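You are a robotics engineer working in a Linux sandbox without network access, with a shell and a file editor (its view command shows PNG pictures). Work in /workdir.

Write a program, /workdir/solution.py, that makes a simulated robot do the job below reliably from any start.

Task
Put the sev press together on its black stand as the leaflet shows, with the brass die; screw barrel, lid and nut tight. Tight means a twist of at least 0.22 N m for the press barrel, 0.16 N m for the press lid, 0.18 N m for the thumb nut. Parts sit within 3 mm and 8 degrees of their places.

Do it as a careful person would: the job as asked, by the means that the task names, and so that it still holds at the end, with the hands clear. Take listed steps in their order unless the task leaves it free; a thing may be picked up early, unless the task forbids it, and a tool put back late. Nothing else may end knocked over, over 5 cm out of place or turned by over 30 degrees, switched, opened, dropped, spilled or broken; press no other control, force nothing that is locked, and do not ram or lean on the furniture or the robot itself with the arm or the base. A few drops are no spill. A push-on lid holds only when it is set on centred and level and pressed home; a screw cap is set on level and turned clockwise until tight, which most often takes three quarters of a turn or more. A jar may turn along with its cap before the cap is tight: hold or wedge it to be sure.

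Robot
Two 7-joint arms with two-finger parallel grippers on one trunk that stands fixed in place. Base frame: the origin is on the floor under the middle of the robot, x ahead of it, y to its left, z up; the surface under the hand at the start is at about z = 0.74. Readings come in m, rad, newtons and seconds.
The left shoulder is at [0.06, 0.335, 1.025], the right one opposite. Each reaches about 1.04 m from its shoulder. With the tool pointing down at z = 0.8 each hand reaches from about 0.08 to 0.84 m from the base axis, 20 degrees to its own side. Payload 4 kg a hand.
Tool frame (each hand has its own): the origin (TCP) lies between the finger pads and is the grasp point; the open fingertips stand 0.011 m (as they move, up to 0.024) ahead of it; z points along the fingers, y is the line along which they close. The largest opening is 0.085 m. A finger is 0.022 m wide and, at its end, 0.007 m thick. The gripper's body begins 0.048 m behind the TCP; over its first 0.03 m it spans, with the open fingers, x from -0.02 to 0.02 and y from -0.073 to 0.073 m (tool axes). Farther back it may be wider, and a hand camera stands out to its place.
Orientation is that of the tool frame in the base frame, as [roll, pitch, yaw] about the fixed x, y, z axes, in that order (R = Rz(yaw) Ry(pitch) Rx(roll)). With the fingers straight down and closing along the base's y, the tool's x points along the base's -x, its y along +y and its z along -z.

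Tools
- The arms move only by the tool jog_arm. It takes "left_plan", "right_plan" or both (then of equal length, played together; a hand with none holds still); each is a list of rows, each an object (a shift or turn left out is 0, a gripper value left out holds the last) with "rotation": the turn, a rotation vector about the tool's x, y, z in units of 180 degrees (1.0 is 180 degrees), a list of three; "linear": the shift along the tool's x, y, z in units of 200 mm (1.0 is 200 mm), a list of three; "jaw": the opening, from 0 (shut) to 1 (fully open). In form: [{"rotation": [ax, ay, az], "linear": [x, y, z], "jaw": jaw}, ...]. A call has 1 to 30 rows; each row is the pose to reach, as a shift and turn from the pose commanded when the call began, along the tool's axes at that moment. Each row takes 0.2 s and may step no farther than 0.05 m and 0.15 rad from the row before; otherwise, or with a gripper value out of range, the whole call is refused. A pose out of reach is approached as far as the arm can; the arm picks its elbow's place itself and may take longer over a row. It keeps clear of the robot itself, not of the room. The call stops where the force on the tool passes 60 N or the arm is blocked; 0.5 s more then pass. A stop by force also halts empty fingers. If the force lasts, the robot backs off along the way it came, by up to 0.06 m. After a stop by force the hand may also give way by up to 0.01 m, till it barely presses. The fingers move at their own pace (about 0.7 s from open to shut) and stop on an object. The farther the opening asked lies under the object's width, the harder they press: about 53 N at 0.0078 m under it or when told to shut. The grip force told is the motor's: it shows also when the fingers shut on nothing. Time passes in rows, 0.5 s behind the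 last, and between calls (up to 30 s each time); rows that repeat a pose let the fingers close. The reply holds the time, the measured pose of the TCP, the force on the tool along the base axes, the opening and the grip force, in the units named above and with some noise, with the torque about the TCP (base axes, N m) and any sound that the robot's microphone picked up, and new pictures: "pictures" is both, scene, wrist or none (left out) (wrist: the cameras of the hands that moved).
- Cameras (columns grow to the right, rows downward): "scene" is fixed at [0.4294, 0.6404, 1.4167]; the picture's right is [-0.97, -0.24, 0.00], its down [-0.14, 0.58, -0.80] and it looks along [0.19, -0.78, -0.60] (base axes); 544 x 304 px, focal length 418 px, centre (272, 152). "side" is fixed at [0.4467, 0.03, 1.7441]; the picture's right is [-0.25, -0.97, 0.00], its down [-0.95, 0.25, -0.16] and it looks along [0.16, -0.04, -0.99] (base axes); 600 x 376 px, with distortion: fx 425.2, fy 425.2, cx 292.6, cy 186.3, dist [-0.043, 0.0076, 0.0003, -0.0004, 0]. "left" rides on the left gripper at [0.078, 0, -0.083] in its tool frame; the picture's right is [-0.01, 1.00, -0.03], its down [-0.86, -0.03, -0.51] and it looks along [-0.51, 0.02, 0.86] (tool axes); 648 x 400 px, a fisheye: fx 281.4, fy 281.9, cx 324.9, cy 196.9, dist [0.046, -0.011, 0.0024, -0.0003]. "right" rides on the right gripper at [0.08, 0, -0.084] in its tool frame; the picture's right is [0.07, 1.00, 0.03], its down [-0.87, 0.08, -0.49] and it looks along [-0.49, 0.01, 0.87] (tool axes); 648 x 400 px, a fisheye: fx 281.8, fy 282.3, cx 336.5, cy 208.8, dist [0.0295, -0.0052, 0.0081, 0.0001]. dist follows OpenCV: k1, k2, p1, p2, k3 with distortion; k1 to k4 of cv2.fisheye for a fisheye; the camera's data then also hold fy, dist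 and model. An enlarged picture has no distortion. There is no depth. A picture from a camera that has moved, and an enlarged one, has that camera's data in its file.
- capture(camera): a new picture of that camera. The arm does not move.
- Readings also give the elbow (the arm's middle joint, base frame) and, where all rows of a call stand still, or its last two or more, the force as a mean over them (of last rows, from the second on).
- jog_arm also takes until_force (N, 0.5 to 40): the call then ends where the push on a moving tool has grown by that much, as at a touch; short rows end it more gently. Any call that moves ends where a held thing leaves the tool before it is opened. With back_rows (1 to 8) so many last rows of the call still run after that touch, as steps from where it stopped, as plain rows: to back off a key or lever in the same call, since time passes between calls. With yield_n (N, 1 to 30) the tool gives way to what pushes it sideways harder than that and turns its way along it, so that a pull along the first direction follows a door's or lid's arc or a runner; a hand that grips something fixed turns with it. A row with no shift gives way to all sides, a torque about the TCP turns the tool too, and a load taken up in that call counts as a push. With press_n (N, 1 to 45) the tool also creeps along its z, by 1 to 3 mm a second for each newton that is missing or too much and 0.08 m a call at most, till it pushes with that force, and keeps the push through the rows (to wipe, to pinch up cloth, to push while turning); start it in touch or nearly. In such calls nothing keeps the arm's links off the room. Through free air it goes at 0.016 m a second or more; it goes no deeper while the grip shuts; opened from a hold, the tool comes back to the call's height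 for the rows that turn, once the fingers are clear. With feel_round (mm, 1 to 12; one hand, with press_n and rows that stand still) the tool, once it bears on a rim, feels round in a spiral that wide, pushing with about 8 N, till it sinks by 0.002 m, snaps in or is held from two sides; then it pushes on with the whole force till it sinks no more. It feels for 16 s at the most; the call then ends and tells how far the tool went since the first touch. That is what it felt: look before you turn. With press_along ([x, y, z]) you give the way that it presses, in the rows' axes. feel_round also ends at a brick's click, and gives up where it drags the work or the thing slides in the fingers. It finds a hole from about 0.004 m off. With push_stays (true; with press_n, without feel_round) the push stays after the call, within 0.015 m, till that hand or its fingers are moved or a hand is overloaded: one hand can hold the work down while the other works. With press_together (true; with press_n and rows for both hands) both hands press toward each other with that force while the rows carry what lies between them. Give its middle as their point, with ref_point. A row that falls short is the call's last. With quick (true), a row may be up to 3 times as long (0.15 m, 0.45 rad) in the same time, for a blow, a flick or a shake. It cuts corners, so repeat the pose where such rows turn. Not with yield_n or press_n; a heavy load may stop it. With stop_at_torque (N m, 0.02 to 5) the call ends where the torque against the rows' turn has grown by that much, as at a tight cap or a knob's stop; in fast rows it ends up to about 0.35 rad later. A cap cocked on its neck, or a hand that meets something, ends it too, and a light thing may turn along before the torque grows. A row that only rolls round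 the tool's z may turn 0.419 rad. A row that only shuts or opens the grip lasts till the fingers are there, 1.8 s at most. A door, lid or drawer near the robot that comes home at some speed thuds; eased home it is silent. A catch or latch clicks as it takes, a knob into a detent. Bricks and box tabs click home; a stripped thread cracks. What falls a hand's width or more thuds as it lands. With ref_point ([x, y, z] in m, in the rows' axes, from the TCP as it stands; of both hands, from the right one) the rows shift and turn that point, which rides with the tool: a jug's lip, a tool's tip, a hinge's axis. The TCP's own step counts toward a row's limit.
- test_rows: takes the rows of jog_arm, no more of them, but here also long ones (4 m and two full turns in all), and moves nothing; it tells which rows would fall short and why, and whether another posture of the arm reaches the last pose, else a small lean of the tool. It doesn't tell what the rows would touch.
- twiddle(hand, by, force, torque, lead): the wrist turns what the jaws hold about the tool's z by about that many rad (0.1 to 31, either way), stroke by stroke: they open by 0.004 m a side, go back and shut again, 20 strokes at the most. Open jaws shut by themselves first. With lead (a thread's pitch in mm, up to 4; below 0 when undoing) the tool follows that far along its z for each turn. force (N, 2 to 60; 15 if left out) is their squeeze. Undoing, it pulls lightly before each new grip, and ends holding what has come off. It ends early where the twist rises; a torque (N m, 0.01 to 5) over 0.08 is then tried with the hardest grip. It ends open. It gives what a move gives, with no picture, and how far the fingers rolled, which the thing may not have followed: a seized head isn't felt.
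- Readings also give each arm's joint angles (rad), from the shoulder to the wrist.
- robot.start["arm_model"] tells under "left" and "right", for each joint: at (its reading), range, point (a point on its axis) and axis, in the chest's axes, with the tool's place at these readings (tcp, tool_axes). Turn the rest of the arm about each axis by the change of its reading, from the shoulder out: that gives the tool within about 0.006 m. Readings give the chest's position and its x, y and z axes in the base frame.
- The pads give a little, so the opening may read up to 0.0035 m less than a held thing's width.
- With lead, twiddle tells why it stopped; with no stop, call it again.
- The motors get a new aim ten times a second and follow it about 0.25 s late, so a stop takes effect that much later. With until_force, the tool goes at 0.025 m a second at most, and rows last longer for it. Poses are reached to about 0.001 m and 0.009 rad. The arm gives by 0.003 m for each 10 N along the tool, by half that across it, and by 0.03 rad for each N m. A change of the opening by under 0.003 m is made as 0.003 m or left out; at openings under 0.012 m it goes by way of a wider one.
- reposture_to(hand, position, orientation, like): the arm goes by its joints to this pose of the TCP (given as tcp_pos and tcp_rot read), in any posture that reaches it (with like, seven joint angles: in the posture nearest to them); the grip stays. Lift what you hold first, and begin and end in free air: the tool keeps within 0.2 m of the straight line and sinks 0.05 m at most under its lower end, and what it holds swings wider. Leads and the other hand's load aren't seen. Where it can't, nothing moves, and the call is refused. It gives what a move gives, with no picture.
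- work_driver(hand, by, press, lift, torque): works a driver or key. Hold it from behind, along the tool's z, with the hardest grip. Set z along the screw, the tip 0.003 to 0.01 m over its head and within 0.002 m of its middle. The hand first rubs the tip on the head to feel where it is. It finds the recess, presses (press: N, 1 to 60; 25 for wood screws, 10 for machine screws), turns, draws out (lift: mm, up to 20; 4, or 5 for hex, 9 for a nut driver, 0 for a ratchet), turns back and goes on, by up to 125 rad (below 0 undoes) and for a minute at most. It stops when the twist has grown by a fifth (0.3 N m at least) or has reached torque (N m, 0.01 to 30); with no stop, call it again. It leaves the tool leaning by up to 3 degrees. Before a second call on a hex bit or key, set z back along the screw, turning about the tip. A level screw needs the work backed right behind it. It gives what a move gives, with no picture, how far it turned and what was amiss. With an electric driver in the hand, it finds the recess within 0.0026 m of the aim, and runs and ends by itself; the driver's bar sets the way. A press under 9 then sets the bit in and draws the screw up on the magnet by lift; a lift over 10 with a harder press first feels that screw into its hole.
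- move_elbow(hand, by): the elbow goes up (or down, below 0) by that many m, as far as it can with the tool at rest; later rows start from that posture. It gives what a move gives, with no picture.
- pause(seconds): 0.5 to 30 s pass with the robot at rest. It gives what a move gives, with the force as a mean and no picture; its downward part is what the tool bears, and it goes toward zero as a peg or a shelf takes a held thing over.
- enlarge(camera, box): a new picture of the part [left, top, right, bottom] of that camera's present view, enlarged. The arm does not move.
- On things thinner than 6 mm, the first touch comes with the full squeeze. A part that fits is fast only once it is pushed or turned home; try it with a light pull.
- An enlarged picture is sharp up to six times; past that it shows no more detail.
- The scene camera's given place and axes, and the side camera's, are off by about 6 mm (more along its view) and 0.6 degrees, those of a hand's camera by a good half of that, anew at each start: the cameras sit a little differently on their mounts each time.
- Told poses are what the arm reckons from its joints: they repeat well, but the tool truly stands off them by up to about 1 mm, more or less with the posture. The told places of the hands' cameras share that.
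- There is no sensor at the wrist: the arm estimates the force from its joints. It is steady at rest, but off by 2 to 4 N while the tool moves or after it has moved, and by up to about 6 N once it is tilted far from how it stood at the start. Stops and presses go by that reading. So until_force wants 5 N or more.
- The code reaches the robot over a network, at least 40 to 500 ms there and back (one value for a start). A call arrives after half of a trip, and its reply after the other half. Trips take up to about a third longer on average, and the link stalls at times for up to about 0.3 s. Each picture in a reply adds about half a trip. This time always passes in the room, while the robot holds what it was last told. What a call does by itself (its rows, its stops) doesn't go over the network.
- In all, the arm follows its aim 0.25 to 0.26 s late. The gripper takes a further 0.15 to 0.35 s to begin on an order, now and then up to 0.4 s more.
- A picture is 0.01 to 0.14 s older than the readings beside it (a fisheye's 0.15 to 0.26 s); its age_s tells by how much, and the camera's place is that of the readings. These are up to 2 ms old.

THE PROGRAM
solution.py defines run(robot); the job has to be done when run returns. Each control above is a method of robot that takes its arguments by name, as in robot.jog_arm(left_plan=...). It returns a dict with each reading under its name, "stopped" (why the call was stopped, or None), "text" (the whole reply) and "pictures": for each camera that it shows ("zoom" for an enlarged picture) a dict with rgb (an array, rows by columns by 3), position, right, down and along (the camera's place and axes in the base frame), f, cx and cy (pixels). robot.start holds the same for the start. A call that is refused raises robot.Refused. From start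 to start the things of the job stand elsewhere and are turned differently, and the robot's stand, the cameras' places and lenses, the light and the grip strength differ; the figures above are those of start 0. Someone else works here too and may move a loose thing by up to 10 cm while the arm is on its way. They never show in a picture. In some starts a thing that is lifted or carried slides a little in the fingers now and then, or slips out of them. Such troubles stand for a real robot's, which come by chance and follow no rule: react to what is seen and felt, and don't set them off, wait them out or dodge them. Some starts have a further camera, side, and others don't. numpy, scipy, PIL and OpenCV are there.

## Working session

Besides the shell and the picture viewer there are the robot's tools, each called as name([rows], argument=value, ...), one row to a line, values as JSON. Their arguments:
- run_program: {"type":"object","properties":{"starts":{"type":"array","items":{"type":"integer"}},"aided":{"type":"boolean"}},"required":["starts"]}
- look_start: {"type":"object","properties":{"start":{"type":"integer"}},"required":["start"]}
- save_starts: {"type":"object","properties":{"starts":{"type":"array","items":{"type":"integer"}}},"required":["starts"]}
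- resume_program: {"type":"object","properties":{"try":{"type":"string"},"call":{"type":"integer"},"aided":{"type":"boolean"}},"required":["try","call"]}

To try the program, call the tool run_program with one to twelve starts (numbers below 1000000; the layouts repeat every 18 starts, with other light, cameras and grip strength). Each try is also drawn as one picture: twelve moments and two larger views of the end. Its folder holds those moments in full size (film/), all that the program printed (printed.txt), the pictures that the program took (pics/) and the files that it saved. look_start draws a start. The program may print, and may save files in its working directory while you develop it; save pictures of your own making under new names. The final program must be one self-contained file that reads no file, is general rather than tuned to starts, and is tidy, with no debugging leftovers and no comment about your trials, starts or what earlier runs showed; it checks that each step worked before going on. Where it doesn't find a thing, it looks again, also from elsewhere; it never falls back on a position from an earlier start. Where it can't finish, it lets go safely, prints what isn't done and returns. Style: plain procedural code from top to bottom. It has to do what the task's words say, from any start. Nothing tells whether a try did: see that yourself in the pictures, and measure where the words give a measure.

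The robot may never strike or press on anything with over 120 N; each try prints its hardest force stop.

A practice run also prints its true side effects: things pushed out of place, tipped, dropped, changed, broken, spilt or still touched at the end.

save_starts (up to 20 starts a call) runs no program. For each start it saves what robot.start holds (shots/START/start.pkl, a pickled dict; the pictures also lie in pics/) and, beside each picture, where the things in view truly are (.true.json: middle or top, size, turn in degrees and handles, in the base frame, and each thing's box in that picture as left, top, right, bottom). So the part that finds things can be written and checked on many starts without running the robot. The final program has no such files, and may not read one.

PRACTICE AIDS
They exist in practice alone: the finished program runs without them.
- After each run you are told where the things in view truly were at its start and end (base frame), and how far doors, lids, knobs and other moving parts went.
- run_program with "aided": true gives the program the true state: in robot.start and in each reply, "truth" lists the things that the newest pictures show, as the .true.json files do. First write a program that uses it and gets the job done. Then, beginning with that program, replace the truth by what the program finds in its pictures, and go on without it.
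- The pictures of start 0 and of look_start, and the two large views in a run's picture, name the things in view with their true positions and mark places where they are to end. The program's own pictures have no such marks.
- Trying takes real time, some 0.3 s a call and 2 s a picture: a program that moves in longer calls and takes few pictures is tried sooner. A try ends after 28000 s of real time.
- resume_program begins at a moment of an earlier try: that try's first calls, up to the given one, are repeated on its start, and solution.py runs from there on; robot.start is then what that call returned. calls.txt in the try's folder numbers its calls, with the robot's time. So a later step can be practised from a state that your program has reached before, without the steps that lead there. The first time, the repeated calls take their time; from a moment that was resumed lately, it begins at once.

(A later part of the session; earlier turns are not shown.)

```bash
cd /workdir && ls && wc -l src/* && cat src/a_motion.py src/b_vision.py
```

```text
exp
mk.sh
pics
runs
shots
solution.py
src
start0
tools
  232 src/a_motion.py
  101 src/b_vision.py
  163 src/c_shapes.py
  184 src/d_room.py
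  107 src/e_find.py
  233 src/f_parts.py
  171 src/g_plan.py
  299 src/h_steps.py
  166 src/i_job.py
 1656 total
"""Puts the sev press together on its stand, working from the pictures of the two hand cameras."""
from contextlib import suppress
from types import SimpleNamespace

import cv2
import numpy as np
from scipy import ndimage
from scipy.optimize import least_squares
from scipy.spatial import cKDTree
from scipy.spatial.transform import Rotation

UP = np.array([0.0, 0.0, 1.0])
LEVEL = np.eye(3)
QUARTER = np.pi / 2
HANDS = ("left", "right")
OTHER = {"left": "right", "right": "left"}
SIDE = {"left": 1.0, "right": -1.0}
FULL_GAP = 0.085
UPPER_ARM, FOREARM = 0.42, 0.315
WRIST_BACK = 0.31      # from the TCP back to the wrist joint
ARM_REACH = 0.722      # from the shoulder to the wrist joint, with a reserve
ARM_FOLDED = 0.4       # with the wrist joint nearer than this, the elbow swings out

S = SimpleNamespace()  # the robot, its last readings and all that has been found out so far


class Trouble(Exception):
    """A step did not go as planned, and may be tried again."""


class Lost(Exception):
    """The job can't go on."""


# ---------------------------------------------------------------- poses and moves
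# A pose is [x, y, z, heading, lean, roll]. The camera stands on the side of the heading, and the
# fingers swing toward that side by the lean. With no roll they close along a level line.

def wrap(angle):
    return (angle + np.pi) % (2 * np.pi) - np.pi


def toward(heading):
    return np.array([np.cos(heading), np.sin(heading), 0.0])


def spin(angle):
    return Rotation.from_rotvec(UP * angle).as_matrix()


def tilted(angle):
    return Rotation.from_rotvec([0, angle, 0]).as_matrix()


def axes(heading, lean, roll=0.0):
    return Rotation.from_euler("ZXY", [heading, roll, -lean]).as_matrix() * [1, -1, -1]


def apart(one, other):
    return np.hypot(one[0] - other[0], one[1] - other[1])


def shifted(pose, by):
    return np.r_[pose[:3] + by, pose[3:]]


def swung(pose, centre, angle):
    """A pose turned about the upright line through a centre."""
    return np.r_[centre + spin(angle) @ (pose[:3] - centre), pose[3] + angle, pose[4:]]


def bearing(hand, point):
    return np.arctan2(point[1] - S.shoulder[hand][1], point[0] - S.shoulder[hand][0])


def outward(hand, point, heading):
    """A heading, counted so that the wrist never turns through its stop."""
    return bearing(hand, point) + wrap(heading - bearing(hand, point))


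def tool(hand):
    """The measured place and axes of a tool."""
    turn = Rotation.from_euler("xyz", S.read[hand + "_tcp_rot"])
    return np.array(S.read[hand + "_tcp_pos"]), turn.as_matrix()


def pose_of(hand):
    """The pose that a hand was last sent to."""
    place, turn = S.aim[hand]
    heading, roll, back = Rotation.from_matrix(turn * [1, -1, -1]).as_euler("ZXY")
    return np.r_[place, outward(hand, place, heading), -back, roll]


def call(name, **arguments):
    reply = getattr(S.robot, name)(**arguments)
    if "left_tcp_pos" in reply:
        S.read = reply
    return reply


def steps(start, poses, step=0.045, turn=0.14):
    """Cuts the way through some poses into pieces that are short enough for rows."""
    out = []
    for pose in poses:
        change = pose - start
        angle = np.linalg.norm(change[3:]) * (1 + max(abs(start[5]), abs(pose[5])) / 2)
        count = int(max(np.linalg.norm(change[:3]) / step, angle / turn) - 1e-6) + 1
        out += [start + change * (k + 1) / count for k in range(count)]
        start = pose
    return out


def rows_for(hand, poses, gap=None):
    place, turn = S.aim[hand]
    rows = []
    for pose in poses:
        rotation = Rotation.from_matrix(turn.T @ axes(*pose[3:])).as_rotvec()
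        rows.append({"linear": (turn.T @ (pose[:3] - place) / 0.2).tolist(), "rotation": (rotation / np.pi).tolist()})
        if gap is not None:
            rows[-1]["jaw"] = float(np.clip(gap / FULL_GAP, 0, 1))
    return rows


def play(ways, gap=None, **options):
    """Plays lists of row poses, one for each hand that moves, and ends at the first stop."""
    count = max(len(way) for way in ways.values())
    for first in range(0, count, 30):
        last = min(first + 30, count)
        parts = {hand: [way[min(k, len(way) - 1)] for k in range(first, last)] for hand, way in ways.items()}
        plans = {hand + "_plan": rows_for(hand, part, gap) for hand, part in parts.items()}
        reply = call("jog_arm", **plans, **{**options, **({"pictures": "none"} if last < count else {})})
        for hand, part in parts.items():
            S.aim[hand] = (part[-1][:3], axes(*part[-1][3:]))
            if reply["stopped"] or "press_n" in options or f"{hand} hand out of reach" in reply["text"]:
                S.aim[hand] = tool(hand)
        if reply["stopped"]:
            break
    return reply


def move(hand, *poses, gap=None, step=0.045, turn=0.14, **options):
    return play({hand: steps(pose_of(hand), poses, step, turn)}, gap, **options)


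def can_follow(hand, poses):
    chosen = [poses[k] for k in np.unique(np.linspace(0, len(poses) - 1, 30).astype(int))]
    try:
        text = call("test_rows", **{hand + "_plan": rows_for(hand, chosen)})["text"]
    except S.robot.Refused as refusal:
        note("test refused", refusal)
        return False
    note("test", text[:150])
    return "every row is in reach" in text


def gap_of(hand):
    return S.read[hand + "_finger_gap"]


def grip(hand, gap):
    call("jog_arm", **{hand + "_plan": [{"jaw": float(np.clip(gap / FULL_GAP, 0, 1))}]})
    return gap_of(hand)


def stretch(hand, pose):
    """How far the wrist joint is from the shoulder."""
    return np.linalg.norm(pose[:3] - axes(*pose[3:])[:, 2] * WRIST_BACK - S.shoulder[hand])


def strain(hand, pose):
    """How awkward a pose is for an arm with its elbow up; infinite where it can't be had."""
    turn = axes(*pose[3:])
    wrist = pose[:3] - turn[:, 2] * WRIST_BACK
    length = stretch(hand, pose)
    if not ARM_FOLDED - 0.07 < length <= ARM_REACH:
        return np.inf
    slope = (np.arcsin((wrist - S.shoulder[hand])[2] / length)
             - np.arccos((length ** 2 + FOREARM ** 2 - UPPER_ARM ** 2) / (2 * length * FOREARM)))
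    forearm = (toward(bearing(hand, wrist)) * np.cos(slope) + UP * np.sin(slope)) @ turn
    bend, roll = np.arccos(forearm[2]), np.arctan2(forearm[1], forearm[0])
    if bend > 1.9 or abs(roll) > 2.7:
        return np.inf
    return 15 * max(length - 0.69, ARM_FOLDED + 0.02 - length, 0) + 3 * max(0.35 - bend, 0) + 0.12 * roll ** 2


def within_reach(hand, pose):
    """The pose, shifted toward the shoulder or away from it as far as needed."""
    pose = pose.copy()
    for _ in range(20):
        length = stretch(hand, pose)
        excess = length - np.clip(length, ARM_FOLDED - 0.07, ARM_REACH)
        if excess == 0:
            break
        pose[:3] -= (excess + 0.0005 * np.sign(excess)) * toward(bearing(hand, pose))
    return pose


def begin(robot):
    S.robot, S.read = robot, robot.start
    chest = np.array(robot.start["chest position"])
    S.shoulder = {hand: chest + robot.start["arm_model"][hand]["point"][1] for hand in HANDS}
    S.aim = {hand: tool(hand) for hand in HANDS}
    S.mount = {hand: np.zeros(6) for hand in HANDS}
    S.wide, S.axis, S.lying, S.holds = {}, {}, {}, {}
    S.built, S.decoys = [], {name: [] for name in PARTS}
    S.handle = 0.0
    S.table = 0.74
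    S.middle = 0.1
    S.room = np.ones((*GRID.shape[:2], 1))


def rest_pose(hand):
    return np.array([0.46, S.middle + SIDE[hand] * 0.29, 1.06, 0, 0.3, 0])


def straighten(hand):
    """Brings an arm to rest by its joints, with the elbow up and a little inward."""
    pose, side = rest_pose(hand), SIDE[hand]
    for swivel in (1.2, 1.1, 1.3, 0.8, 0.4):
        with suppress(S.robot.Refused):
            call("reposture_to", hand=hand, position=pose[:3].tolist(),
                 orientation=Rotation.from_matrix(axes(*pose[3:])).as_euler("xyz").tolist(),
                 like=[-swivel * side, 0.2, -swivel * side, 1.8, 0.2 * side, 1.05, 0])
            S.aim[hand] = (pose[:3], axes(*pose[3:]))
            note("straighten", hand, swivel, S.read[hand + "_elbow"])
            return


def elbow_out(hand):
    """How far an elbow has swung outward from the upright plane through the shoulder and the wrist."""
    place, turn = tool(hand)
    return (S.read[hand + "_elbow"] - S.shoulder[hand]) @ toward(bearing(hand, place - turn[:, 2] * WRIST_BACK) + SIDE[hand] * QUARTER)


# ---------------------------------------------------------------- pictures

def mounted(view, mount):
    """The place and axes of a view's camera, with a shift and turn on its bracket."""
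    turn = view.tool[1]
    twist = turn @ Rotation.from_rotvec(mount[3:]).as_matrix() @ turn.T
    return view.told_eye + turn @ mount[:3], twist @ view.told_axes


def make_view(hand, picture, held_at, gap):
    view = SimpleNamespace(hand=hand, lens=picture, rgb=np.asarray(picture["rgb"]), tool=held_at)
    view.told_eye = np.array(picture["position"], float)
    view.told_axes = np.column_stack([picture[key] for key in ("right", "down", "along")])
    view.eye, view.axes = mounted(view, S.mount[hand])
    view.tone = np.log(view.rgb.astype(np.float32) + 12)
    smooth = cv2.GaussianBlur(view.tone, (0, 0), 0.7 if "model" in picture else 1.2)
    view.du = cv2.Sobel(smooth, -1, 1, 0) / 8
    view.dv = cv2.Sobel(smooth, -1, 0, 1) / 8
    uu, vv, uv = (view.du ** 2).sum(2), (view.dv ** 2).sum(2), (view.du * view.dv).sum(2)
    view.slope = np.sqrt(uu + vv)
    view.grain = max(float(np.percentile(view.slope, 25)), 0.002)
    view.edges = {0: np.dstack([uu - vv, 2 * uv]) / (uu + vv + (5 * view.grain) ** 2)[..., None]}
    view.clear = np.ones_like(view.slope)
    for box in finger_boxes(gap):
        blank(view, held_at[0] + box_points(-box[0], *box, 0.02) @ held_at[1].T)
    return view


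def blank(view, corners):
    """Marks what a convex thing covers in a view as hidden."""
    cv2.fillConvexPoly(view.clear, cv2.convexHull(np.clip(project(view, corners), -9000, 9000).astype(np.int32)), 0)


def project(view, points, camera=None):
    eye, turn = camera or (view.eye, view.axes)
    lens = view.lens
    local = (points - eye) @ turn
    if lens.get("model") == "fisheye":
        off = np.hypot(local[..., 0], local[..., 1]) + 1e-12
        angle = np.arctan2(off, local[..., 2])
        scale = angle * np.polyval([*lens["dist"][::-1], 1], angle ** 2) / off
    else:
        scale = 1 / np.maximum(local[..., 2], 1e-4)
    focal = np.array([lens["f"], lens.get("fy", lens["f"])])
    return local[..., :2] * scale[..., None] * focal + [lens["cx"] - 0.5, lens["cy"] - 0.5]


def read_at(image, pixels, outside=0.0):
    """An image's values at a two-dimensional array of pixel places."""
    return cv2.remap(image, pixels.astype(np.float32), None, cv2.INTER_LINEAR,
                     borderMode=cv2.BORDER_CONSTANT, borderValue=(outside,) * 4)


def disc(radius):
    span = np.arange(-int(radius), int(radius) + 1)
    return (np.hypot(*np.meshgrid(span, span)) <= radius).astype(np.uint8)


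def mark_table(view):
    """Finds the bare table in a wide view, and every pixel's colour as against the table's."""
    calm = (cv2.GaussianBlur(view.slope, (0, 0), 0.8) < 2.5 * view.grain + 0.012).astype(np.uint8)
    calm[view.rgb.max(2) < 25] = 0
    count, labels, stats, _ = cv2.connectedComponentsWithStats(cv2.erode(calm, disc(3)), connectivity=4)
    height, width = calm.shape
    middle = np.bincount(labels[:height * 3 // 4, width // 4:width * 3 // 4].ravel(), minlength=count)
    core = (labels == 1 + middle[1:].argmax()).astype(np.uint8)
    small = cv2.resize(np.dstack([view.tone, np.ones_like(view.slope)]) * core[..., None], None,
                       fx=0.25, fy=0.25, interpolation=cv2.INTER_AREA)
    spread = sum(cv2.GaussianBlur(small, (0, 0), size) * share for size, share in ((2, 1), (6, 0.03), (40, 0.001)))
    ground = cv2.resize(spread[..., :3] / (spread[..., 3:] + 1e-12), (width, height))
    red, green, blue = cv2.split(cv2.GaussianBlur(view.tone, (0, 0), 0.6) - ground)
    view.colour = np.dstack([(red + green + blue) / 3, red - green, green - blue])
    view.bare = cv2.dilate(core, disc(4.5)).astype(np.float32)


def wide_view(hand, reply):
    S.wide[hand] = make_view(hand, reply["pictures"][hand], tool(hand), gap_of(hand))
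    return S.wide[hand]


def close_view(hand, point, radius):
    """An enlarged picture of what lies round a point."""
    wide, (place, turn) = S.wide[hand], tool(hand)
    as_then = wide.tool[0] + wide.tool[1] @ turn.T @ (point - place)
    half = min(radius / np.linalg.norm(as_then - wide.eye) * wide.lens["f"], 190)
    middle = np.clip(project(wide, as_then), half, np.array(wide.rgb.shape[1::-1]) - half)
    reply = call("enlarge", camera=hand, box=[int(value) for value in np.r_[middle - half, middle + half]])
    return make_view(hand, reply["pictures"]["zoom"], tool(hand), gap_of(hand))


def camera_on(hand):
    """Where a hand's camera is, in the tool's frame."""
    wide = S.wide[hand]
    return wide.tool[1].T @ (wide.eye - wide.tool[0])


def viewpoint(hand, eye, heading, lean):
    """The pose that brings a hand's camera to a place, or near it."""
    return within_reach(hand, np.r_[eye - axes(heading, lean) @ camera_on(hand), heading, lean, 0])
```

```bash
cd /workdir && cat src/c_shapes.py src/d_room.py src/e_find.py
```

```text
# ---------------------------------------------------------------- shapes, and fitting them to pictures
# Round things are given by their section: (radius, height above the foot) in mm.

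SECTIONS = {
    "neck": [(18.9, 0), (26.2, 3.2)],
    "die": [(0, 0), (22.5, 0), (22.5, 11), (19.8, 11), (19.8, 2), (0, 2)],
    "ring": [(23.4, 0), (26.7, 0), (26.7, 8), (23.4, 8)],
    "barrel": [(28, 0), (30.4, -0.4), (30.4, 20.8), (25.4, 24.8), (25.4, 118.6), (22.5, 118.2), (22.5, 19), (28, 19)],
    "plunger": [(0, 0), (21.6, 0), (21.6, 10.5), (5.9, 10.5), (5.9, 125), (4, 126), (4, 154), (3, 156), (0, 156)],
    "stud": [(0, 143), (4, 143), (4, 154.5), (3, 156), (0, 156)],
    "lid": [(26, 0), (29.4, 0), (29.4, 18), (6.7, 18), (6.7, 14), (26, 14)],
    "buffer": [(6.6, 1.4), (12.9, 1.1), (12.9, 12.9), (8, 14), (6.6, 12.6)],
    "washer": [(4.7, 0), (11.9, 0), (11.9, 2), (4.7, 2)],
    "nut": [(4.3, 0.8), (13.8, 0.9), (13.8, 11.1), (5, 12), (4.3, 11.2)],
}
# Other things are given by chains of straight edges, in mm. The pads are in the tool's frame.
CHAINS = {
    "handle": [[(11, 60, 14), (-11, 60, 14), (-11, -60, 14), (11, -60, 14), (11, 60, 14)],
               [(4.7, 4.7, 18), (-4.7, 4.7, 18), (-4.7, -4.7, 18), (4.7, -4.7, 18), (4.7, 4.7, 18)]],
    "rest": [[(20, 20, 3), (-20, 20, 3), (-20, -20, 3), (20, -20, 3), (20, 20, 3)],
             [(12, 3.8, 14), (17.6, 3.8, 14), (17.6, -3.8, 14), (12, -3.8, 14)],
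             [(-12, 3.8, 14), (-17.6, 3.8, 14), (-17.6, -3.8, 14), (-12, -3.8, 14)]],
    "plate": [[(54, 69, 8), (-54, 69, 8), (-54, -69, 8), (54, -69, 8), (54, 69, 8)]],
    "pads": [np.multiply(chain, [1, side, 1]) for side in (1, -1) for chain in (
        [(11, 42.6, -26.2), (11, 49.4, -26.2), (11, 49.4, 11)], [(9.8, 42.6, 9.4), (9.8, 49.4, 9.4)],
        [(11, 42.6, 11), (-11, 42.6, 11), (-11, 42.6, -26.2)])],
}
NECK = 0.079   # from the table up to the ledge in the neck
LOOSE = [0.004, 0.004, 0.004, 0.001, 0.001, 0.05]


def height_of(name):
    return max(corner[-1] for corner in SECTIONS.get(name) or CHAINS[name][-1]) / 1000


def outline(name, eye):
    """Points on those edges of a thing that show from the eye, and the edges' directions (its own frame)."""
    points, directions = [], []
    for chain in CHAINS.get(name, []):
        for start, end in zip(np.array(chain[:-1]) / 1000, np.array(chain[1:]) / 1000):
            share = np.linspace(0.15, 0.85, 10 + int(np.linalg.norm(end - start) / 0.005))[:, None]
            points.append(start + share * (end - start))
            directions.append((end - start) / np.linalg.norm(end - start) + 0 * share)
    if points:
        return np.vstack(points), np.vstack(directions)
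    section = np.array(SECTIONS[name]) / 1000
    for (radius, height), (next_radius, next_height) in zip(section, np.roll(section, -1, 0)):
        if radius == 0:
            continue
        angle = np.linspace(0, 2 * np.pi, 24 + int(radius * 1200), endpoint=False)
        points.append(np.column_stack([radius * np.cos(angle), radius * np.sin(angle), height + 0 * angle]))
        directions.append(np.column_stack([-np.sin(angle), np.cos(angle), 0 * angle]))
        if radius == next_radius and next_height > height + 0.01 and np.hypot(*eye[:2]) > max(2 * radius, 0.3 * abs(eye[2])):
            for sign in (1, -1):
                side = toward(np.arctan2(eye[1], eye[0]) + sign * np.arccos(radius / np.hypot(*eye[:2])))
                heights = np.arange(height + 0.002, next_height - 0.001, 0.003)[:, None]
                points.append(radius * side + heights * UP)
                directions.append(UP + 0 * heights)
    points, directions = np.vstack(points), np.vstack(directions)
    solid = cv2.fillPoly(np.zeros((900, 200), np.uint8), [np.round(section * 5000 + [0, 50]).astype(np.int32)], 255)
    rays = (eye - points) / np.linalg.norm(eye - points, axis=1)[:, None]
    ways = points[:, None] + rays[:, None] * np.arange(0.001, 0.12, 0.001)[:, None]
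    cells = np.dstack([np.hypot(ways[..., 0], ways[..., 1]), ways[..., 2]]) * 5000 + [0, 50]
    shown = read_at(cv2.erode(solid, None), cells).max(1) < 128
    return points[shown], directions[shown]


def outline_in(view, name, place, turn):
    """A thing's outline in a view: points in its own frame, their pixels, and the edges' normals there."""
    own, directions = outline(name, turn.T @ (view.eye - place))
    pixels = project(view, place + own @ turn.T)
    along = project(view, place + (own + directions * 1e-4) @ turn.T) - pixels
    normals = along[:, ::-1] * [1, -1] / (np.linalg.norm(along, axis=1)[:, None] + 1e-12)
    clear = read_at(view.clear, pixels[None])[0] > 0.5
    return own[clear], pixels[clear], normals[clear]


def edge_scores(view, name, place, turn, shifts, blur=0.0):
    """How well a thing's outline lies on the edges of a view (0 to 1), for each of some shifts."""
    own, _, normals = outline_in(view, name, place, turn)
    if len(own) < 12:
        return np.zeros(len(shifts))
    size = round(blur * view.lens["f"] / np.linalg.norm(place - view.eye))
    if size not in view.edges:
        crest = view.slope / (cv2.dilate(view.slope, disc(2)) + 1e-9)
        view.edges[size] = cv2.GaussianBlur(view.edges[0] * crest[..., None] ** 2, (0, 0), size)
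    seen = read_at(view.edges[size], project(view, place + own @ turn.T + np.asarray(shifts)[:, None]))
    doubled = np.column_stack([normals[:, 0] ** 2 - normals[:, 1] ** 2, 2 * normals[:, 0] * normals[:, 1]])
    return (seen * doubled).sum(2).mean(1)


def level_shifts(reach, spacing):
    ticks = np.arange(-round(reach / spacing), round(reach / spacing) + 1) * spacing
    return np.array([[x, y, 0] for x in ticks for y in ticks if np.hypot(x, y) <= reach * 1.01])


def nearest_edges(view, name, place, turn, window):
    """For each point of an outline, the strongest edge close by: point, pixel, normal and weight (1/px)."""
    own, pixels, normals = outline_in(view, name, place, turn)
    if not len(own):
        return own, pixels, normals, np.zeros(0)
    per_metre = view.lens["f"] / np.linalg.norm(place + own @ turn.T - view.eye, axis=1)
    share = np.linspace(-1, 1, 41)
    probes = pixels[:, None] + normals[:, None] * (np.maximum(window * per_metre, 1.5)[:, None] * share)[..., None]
    across = read_at(view.du, probes) * normals[:, None, :1] + read_at(view.dv, probes) * normals[:, None, 1:]
    strength = np.linalg.norm(across, axis=2) / view.grain
    peaks = (strength == ndimage.maximum_filter1d(strength, 3, axis=1)) & (abs(share) < 1)
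    merit = peaks * strength / (strength + 8) * np.exp(-share ** 2)
    rows, best = np.arange(len(own)), merit.argmax(1)
    weights = np.clip((strength * peaks)[rows, best] / 6 - 0.3, 0, 1)
    return own, probes[rows, best], normals, weights / np.maximum(per_metre * window / 4, 0.3)


def score_of(views, name, place, turn):
    """How well a thing fits some views. Views from different postures may disagree a little."""
    leeway = level_shifts(0.0015 * (np.linalg.norm(views[0].eye - views[-1].eye) > 0.01), 0.00025)
    shown = np.array([len(outline_in(view, name, place, turn)[0]) for view in views])
    whole = sum(len(outline(name, turn.T @ (view.eye - place))[0]) for view in views)
    scores = [edge_scores(view, name, place, turn, leeway @ view.axes.T).max() for view in views]
    return shown @ scores / max(shown.sum(), whole / 2)


def fit_shape(views, name, place, turn, slack, frame, windows):
    """Fits a thing's place and axes to the edges; slack is how far each shift and turn may well be off."""
    middle = UP * height_of(name) / 2

    def moved(change):
        new_turn = Rotation.from_rotvec(frame @ (change[3:] * slack[3:])).as_matrix() @ turn
        return place + frame @ (change[:3] * slack[:3]) + (turn - new_turn) @ middle, new_turn

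    def misfit(change, found):
        new_place, new_turn = moved(change)
        off = np.concatenate([((project(view, new_place + own @ new_turn.T) - pixels) * normals).sum(1) * weights
                              for view, (own, pixels, normals, weights) in zip(views, found)])
        return np.r_[0.4 * np.sign(off) * np.sqrt(np.log1p(off ** 2)), change]

    change = np.zeros(6)
    for window in windows:
        found = [nearest_edges(view, name, *moved(change), window) for view in views]
        change = least_squares(misfit, change, args=(found,), max_nfev=15).x
    place, turn = moved(change)
    return SimpleNamespace(name=name, place=place, turn=turn, score=score_of(views, name, place, turn))


def locate(views, name, place, turn, reach, slack, twists=(0,), depth=0.0, frame=LEVEL, seeds=4):
    """Searches for a thing along a frame's x and y, round its z, and in depth, and fits it."""
    spacing = max(reach / 10, 0.0004)
    sight = (views[0].eye - place) / np.linalg.norm(views[0].eye - place)
    shifts = np.vstack([level_shifts(reach, spacing) @ frame.T + sight * rise
                        for rise in np.arange(-depth, depth + 1e-6, 0.004)])
    middle = turn[:, 2] * height_of(name) / 2
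    tries = [(place + middle - twist @ middle, twist @ turn)
             for twist in Rotation.from_rotvec(np.outer(twists, frame[:, 2])).as_matrix()]
    scores = np.array([sum(edge_scores(view, name, *start, shifts, spacing / 2) for view in views) for start in tries])
    fits = []
    for _ in range(seeds):
        which, shift = np.unravel_index(scores.argmax(), scores.shape)
        fits.append(fit_shape(views, name, tries[which][0] + shifts[shift], tries[which][1], np.array(slack), frame,
                              (spacing + 0.0008, 0.001, 0.0006)))
        scores[:, np.linalg.norm(np.cross(shifts - shifts[shift], sight), axis=1) < 1.6 * spacing] = -np.inf
    return max(fits, key=lambda fit: fit.score)


# ---------------------------------------------------------------- room for the hands

CELL = 0.002
CORNER = np.array([0.1, -0.7])
GRID = np.dstack([*np.meshgrid(CORNER[0] + CELL * np.arange(520), CORNER[1] + CELL * np.arange(760), indexing="ij"),
                  np.zeros((520, 760))])
COARSE = GRID[2::5, 2::5]
LEVELS = np.array([2, 11, 19, 28, 40, 52, 61, 72, 85, 110, 135, 160, 180, 200, 220, 235, 250, 900]) / 1000


def tip(gap):
    """How far the fingertips stand ahead of the TCP."""
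    return np.interp(gap, [0, 0.025, 0.045, 0.06, 0.07, 0.085], [0.024, 0.0233, 0.0214, 0.0184, 0.0158, 0.0105])


def finger_boxes(gap):
    """Boxes round the fingers and the palm: half the width in x, then the ranges of y and z."""
    end, inner = tip(gap), gap / 2
    boxes = [(0.011, inner, inner + 0.007, end - 0.038, end),
             (0.008, inner + 0.007, inner + 0.015, end - 0.045, end - 0.018),
             (0.019, inner + 0.002, inner + 0.031, end - 0.062, end - 0.042),
             (0.019, inner * 0.6, inner * 0.5 + 0.05, -0.062, end - 0.062),
             (0.02, 0, 0.064 + gap * 0.1, -0.085, -0.052)]
    return boxes + [(x, -y1, -y0, z0, z1) for x, y0, y1, z0, z1 in boxes]


def box_points(x0, x1, y0, y1, z0, z1, spacing):
    ticks = [np.linspace(low, high, int((high - low) / spacing) + 2) for low, high in ((x0, x1), (y0, y1), (z0, z1))]
    points = np.stack(np.meshgrid(*ticks, indexing="ij"), -1)
    skin = np.ones(points.shape[:3], bool)
    skin[1:-1, 1:-1, 1:-1] = False
    return points[skin]


def tube_points(radius, z0, z1, spacing):
    angle, z = np.meshgrid(np.arange(0, 2 * np.pi, spacing / radius), np.linspace(z0, z1, int((z1 - z0) / spacing) + 2))
    return np.stack([radius * np.cos(angle), radius * np.sin(angle), z], -1).reshape(-1, 3)


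def hand_points(gap):
    """Points on the fingers, the wrist and the cameras, in the tool's frame."""
    fingers = [box_points(-box[0], *box, 0.009 if box[4] > -0.01 else 0.016) for box in finger_boxes(gap)]
    return np.vstack(fingers + [tube_points(0.041, -0.14, -0.08, 0.02), tube_points(0.048, -0.36, -0.14, 0.03),
                                box_points(0.066, 0.105, -0.018, 0.018, -0.118, -0.075, 0.02),
                                box_points(-0.061, -0.04, -0.03, 0.03, -0.125, -0.074, 0.02),
                                box_points(0.04, 0.085, -0.047, 0.047, -0.19, -0.135, 0.03)])


def body_points(name):
    """Points on a part, in its own frame."""
    if name == "handle":
        return box_points(-0.011, 0.011, -0.06, 0.06, 0, 0.018, 0.012)
    section = np.array(SECTIONS[name]) / 1000
    return np.vstack([tube_points(max(radius, next_radius), height, next_height, 0.012)
                      for (radius, height), (next_radius, next_height) in zip(section, section[1:]) if next_height > height])


def fine(coarse):
    return cv2.resize(coarse.astype(np.float32), GRID.shape[1::-1])


def outside(offsets, size, twist, radius=None):
    """How far some offsets from its middle lie outside a rectangle with round corners."""
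    radius = radius or min(size) / 2
    beyond = np.maximum(abs(offsets @ spin(twist))[..., :2] - np.array(size) / 2 + radius, 0)
    return np.hypot(beyond[..., 0], beyond[..., 1]) - radius


def off_plate(points):
    return outside(points - S.stand, (0.138, 0.108), S.long_side, 0.001)


def carve(views):
    """How high things may be at the most: no bare table shows through them in any view."""
    heights, solid = np.zeros(GRID.shape[:2]), np.ones(GRID.shape[:2], bool)
    for low, high in zip(LEVELS, LEVELS[1:]):
        for view in views:
            solid &= read_at(view.bare * view.clear, fine(project(view, COARSE + UP * (S.table + low)))) < 0.5
        heights[solid] = high
    return heights


def press_blocks(built):
    """The stand and the parts on it as upright blocks, by name."""
    def block(size, bottom, top, along=0, across=0, twist=S.long_side):
        centre = S.stand + spin(twist) @ [along, across, 0] / 1000
        return SimpleNamespace(centre=centre, shape=(np.divide(size, 1000), twist, 0.001 * (size[0] != size[1])),
                               bottom=bottom / 1000, top=top / 1000)

    ahead = -27 * np.sign(np.sin(S.long_side))
    blocks = {"front": block((138, 54), 0, 8, across=-ahead), "back": block((138, 54), 0, 8, across=ahead),
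              "bridge": block((122, 28), 61, 71), "disc": block((74, 74), 61, 71), "neck": block((54, 54), 71, 84),
              "leg": block((10, 28), 0, 71, along=56), "other leg": block((10, 28), 0, 71, along=-56),
              "barrel": block((60, 60), 71, 190), "plunger": block((14, 14), 190, 247), "lid": block((60, 60), 178, 196),
              "buffer": block((26, 26), 196, 210), "handle": block((124, 24), 215, 233, twist=S.handle)}
    return {name: value for name, value in blocks.items() if name in built or name not in PARTS}


def map_room(built, without=None, hollow=False):
    """Maps how far each place is from the things at each level. Only a hollow map has room under the bridge."""
    heights = S.heights * (off_plate(GRID) > 0.01)
    if without:
        heights *= off_part(without) > (0.028 if on_rest(without) else 0.016)
    rows = np.arange(len(heights))[:, None] * CELL
    behind_bare = rows - np.maximum.accumulate(np.where(heights == 0, rows, -9), axis=0)
    heights = np.minimum(heights, 0.03 + 1.8 * behind_bare) * (behind_bare < 9)   # the leaflets lean back
    heights[:, ndimage.maximum_filter1d((S.heights > 0).all(0), 71)] = LEVELS[-1]   # walls, and room for the elbow
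    for part in S.lying.values():
        if not without or part.name != without.name:
            off, top = off_part(part), part.stance[1] + min(part.stance[1], height_of(part.name) / 2 + 0.02)
            if part.name == "plunger" and part.stance[0] == 0:
                off += 0.013
            heights = np.maximum(heights, top * (off < 0))
    free = heights <= LEVELS[:-1, None, None]
    for block in press_blocks(built).values():
        free[(LEVELS[:-1] < block.top) & (LEVELS[1:] > block.bottom * hollow)] &= outside(GRID - block.centre, *block.shape) > 0
    S.room = np.dstack([cv2.distanceTransform(level.astype(np.uint8), cv2.DIST_L2, 5) * CELL for level in free])


def placed(pose, points):
    return pose[:3] + points @ axes(*pose[3:]).T


def room_at(points):
    """How far some points are from the things on the table."""
    rows, columns = np.clip(np.round((points[:, :2] - CORNER) / CELL), 0, np.array(GRID.shape[:2]) - 1).astype(int).T
    heights = np.maximum(points[:, 2:] - S.table, LEVELS[0])
    return np.hypot(S.room[rows, columns], heights - np.clip(heights, LEVELS[:-1], LEVELS[1:])).min()


def clearance(pose, points):
    return room_at(placed(pose, points))


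def route(hand, start, goal, points, low=False):
    """Row poses for a way that goes up, across and down, no higher than the things between ask for."""
    way = np.array([start] + steps(start, [goal], 0.03))
    if low:
        way[:, 2] = np.where(np.hypot(*(way[:, :3] - S.stand).T[:2]) < 0.13, way[:, 2].max(), way[:, 2].min())
    for pose in way:
        pose[2] += max(S.table + 0.035 - placed(pose, points)[:, 2].min(), 0)
        while clearance(within_reach(hand, pose), points) < 0.02 and pose[2] < S.table + 0.42:
            pose[2] += 0.01
    heights = ndimage.maximum_filter1d(way[:, 2], 3)
    way[:, 2] = np.minimum(np.maximum.accumulate(heights), np.maximum.accumulate(heights[::-1])[::-1])
    return steps(start, [within_reach(hand, pose) for pose in steps(start, [*way, goal])[:-1]] + [goal, goal])


def riding(hand, gap):
    """Points on a hand and on what it holds."""
    hold = S.holds.get(hand)
    return np.vstack([hand_points(gap), hold.points]) if hold else hand_points(gap)


def travel(hand, goal, gap=None):
    """Goes to a pose, over whatever lies between. A load is kept low over the table, and the elbow up."""
    start, points = pose_of(hand), riding(hand, max(gap or 0, gap_of(hand)))
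    way = route(hand, start, goal, points, low=hand in S.holds)
    if hand in S.holds and not can_follow(hand, way):
        way = route(hand, start, goal, points)
    for leg in np.array_split(way, 1 if hand in S.holds else 1 + int(np.linalg.norm((goal - start)[3:]) / 0.8)):
        if play({hand: leg}, gap)["stopped"]:
            raise Trouble(f"the {hand} arm was stopped on its way: {S.read['stopped']}")
        if elbow_out(hand) > 0.07:
            with suppress(S.robot.Refused):
                call("move_elbow", hand=hand, by=0.3)
    # After a stop, the pose that the robot holds to may differ from the one that was read then.
    if np.linalg.norm(tool(hand)[0] - goal[:3]) > 0.002 or abs(tool(hand)[1] - axes(*goal[3:])).max() > 0.014:
        note("SHORT", (tool(hand)[0] - goal[:3]) * 1000, np.abs(tool(hand)[1] - axes(*goal[3:])).max())
        S.aim[hand] = tool(hand)
        move(hand, goal, goal)


def park(hand, afresh=False):
    """Takes a hand out of the way, and untwists its arm if need be."""
    if afresh or np.linalg.norm(pose_of(hand) - rest_pose(hand)) > 0.01:
        if play({hand: route(hand, pose_of(hand), rest_pose(hand), riding(hand, gap_of(hand)))})["stopped"]:
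            raise Trouble(f"the {hand} arm was stopped on its way back: {S.read['stopped']}")
        joints = S.read[hand + "_joint angles"]
        twisted = abs(joints[0]) > 1.9 or max(abs(joints[4]), abs(joints[6])) > 1.4 or min(joints[1], joints[5]) < 0
        if afresh or twisted or not -0.15 < elbow_out(hand) < 0.03:
            straighten(hand)


# ---------------------------------------------------------------- finding things

SURVEY_SHIFTS = [(0, 0), (-0.08, 0.02), (0.03, 0.08)]


def survey(shift):
    """Both hands look down on the table from four places each."""
    for hand in HANDS:
        park(hand)
    views = []
    for x, y in ((0.5, 0.31), (0.69, 0.11), (0.69, 0.3), (0.5, 0.11)):
        ways = {}
        for hand, across in zip(HANDS, (y, y - 0.38)):
            pose = np.array([x + shift[0], S.middle + across + shift[1], S.table + 0.31, 0, 0.4, 0])
            ways[hand] = steps(pose_of(hand), [within_reach(hand, pose)] * 2)
        reply = play(ways, FULL_GAP, pictures="wrist")
        if reply["stopped"]:
            raise Trouble("the arms were stopped while looking: " + reply["stopped"])
        views += [wide_view(hand, reply) for hand in HANDS]
    for view in views:
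        mark_table(view)
    return views


def from_above(views, rate, height):
    """A map of the table with a rating of the colours seen at some height, steep views counting most."""
    total, weights = 0, 1e-9
    points = COARSE + UP * (S.table + height)
    for view in views:
        pixels = fine(project(view, points))
        steep = (view.eye[2] - points[..., 2]) / np.linalg.norm(view.eye - points, axis=2)
        weight = read_at(view.clear, pixels) * fine(steep ** 12)
        total, weights = total + weight * read_at(rate(view), pixels), weights + weight
    return (total / weights).astype(np.float32)


def peaks(image, spacing, count):
    """The places of the highest peaks of a map."""
    rows, columns = np.nonzero((image == cv2.dilate(image, disc(spacing / CELL))) & (image > 0.02))
    order = np.argsort(-image[rows, columns])[:count]
    return GRID[rows[order], columns[order]] + UP * S.table


def steepest(views, point, count):
    """The views that look most nearly straight down on a point, with no finger in the way."""
    patch = point + level_shifts(0.02, 0.01)[None]
    clear = [view for view in views if read_at(view.clear, project(view, patch)).mean() > 0.9]
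    return sorted(clear, key=lambda view: np.linalg.norm(view.eye - point))[:count]


def ramp(value, low, high):
    return np.clip((value - low) / (high - low), 0, 1)


def black(view):
    light, red, yellow = cv2.split(view.colour)
    return ramp(light, -0.3, -0.55) * ramp(np.hypot(red, yellow), 0.35, 0.2)


def find_stand(views):
    """The middle of the stand's neck and the heading of the stand's long side, or None."""
    dark = from_above(views, black, 0.008)
    rating = 1.8 * cv2.blur(dark, (55, 55)) - 1.8 * cv2.blur(dark, (95, 95))
    found = []
    for spot in peaks(rating, 0.06, 3):
        near = steepest(views, spot + UP * NECK, 4)
        if len(near) > 1:
            found += [(locate(near, "neck", spot + UP * (NECK + rise), LEVEL, 0.018, LOOSE), near)
                      for rise in (-0.012, -0.006, 0, 0.006, 0.012)]
    if not found:
        return None
    neck, near = max(found, key=lambda fit: fit[0].score)
    plate = locate(near, "plate", neck.place - UP * NECK, LEVEL, 0.01, LOOSE, np.arange(-1.57, 1.57, 0.04))
    note("stand", neck.place, neck.score, plate.score)
    return (neck.place, twist_of(plate.turn) + QUARTER) if min(neck.score, plate.score) > 0.3 else None


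def fit_mount(pad_view, neck_views, neck):
    """How a camera really sits on its hand, and where the neck is for that arm; None if they don't show."""
    still = [0.004, 0.004, 0.01, 0.003, 0.003, 0.003]
    slack = np.array([0.004, 0.003, 0.006, 0.006, 0.006, 0.006])
    pad_view.clear[:] = 1

    def misfit(values, found):
        out = [values[:6]]
        for view, (own, pixels, normals, weights) in found:
            points = view.tool[0] + own @ view.tool[1].T if view is pad_view else neck + values[6:] / 1000 + own
            off = project(view, points, mounted(view, values[:6] * slack)) - pixels
            out.append((off * normals).sum(1) * weights * (0.5 if view is pad_view else 0.25))
        return np.concatenate(out)

    values = np.zeros(9)
    for reach, depth in ((0.014, 0.024), (0.003, 0)):
        pads = locate([pad_view], "pads", *pad_view.tool, reach, still, depth=depth)
        necks = [locate([view], "neck", neck + values[6:] / 1000, LEVEL, reach, still, depth=depth) for view in neck_views]
        least = max(0.85 * max(fit.score for fit in necks), 0.5)
        note("mount scores", np.array([fit.score for fit in [pads] + necks]))
        found = [(view, nearest_edges(view, fit.name, fit.place, fit.turn, 0.0006))
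                 for view, fit in zip([pad_view] + neck_views, [pads] + necks) if fit.score > (0.5 if fit is pads else least)]
        if len(found) < 4:
            return None
        values = least_squares(misfit, values, args=(found,), loss="soft_l1").x
        for view in [pad_view] + neck_views:
            view.eye, view.axes = mounted(view, values[:6] * slack)
    return values[:6] * slack, neck + values[6:] / 1000
```

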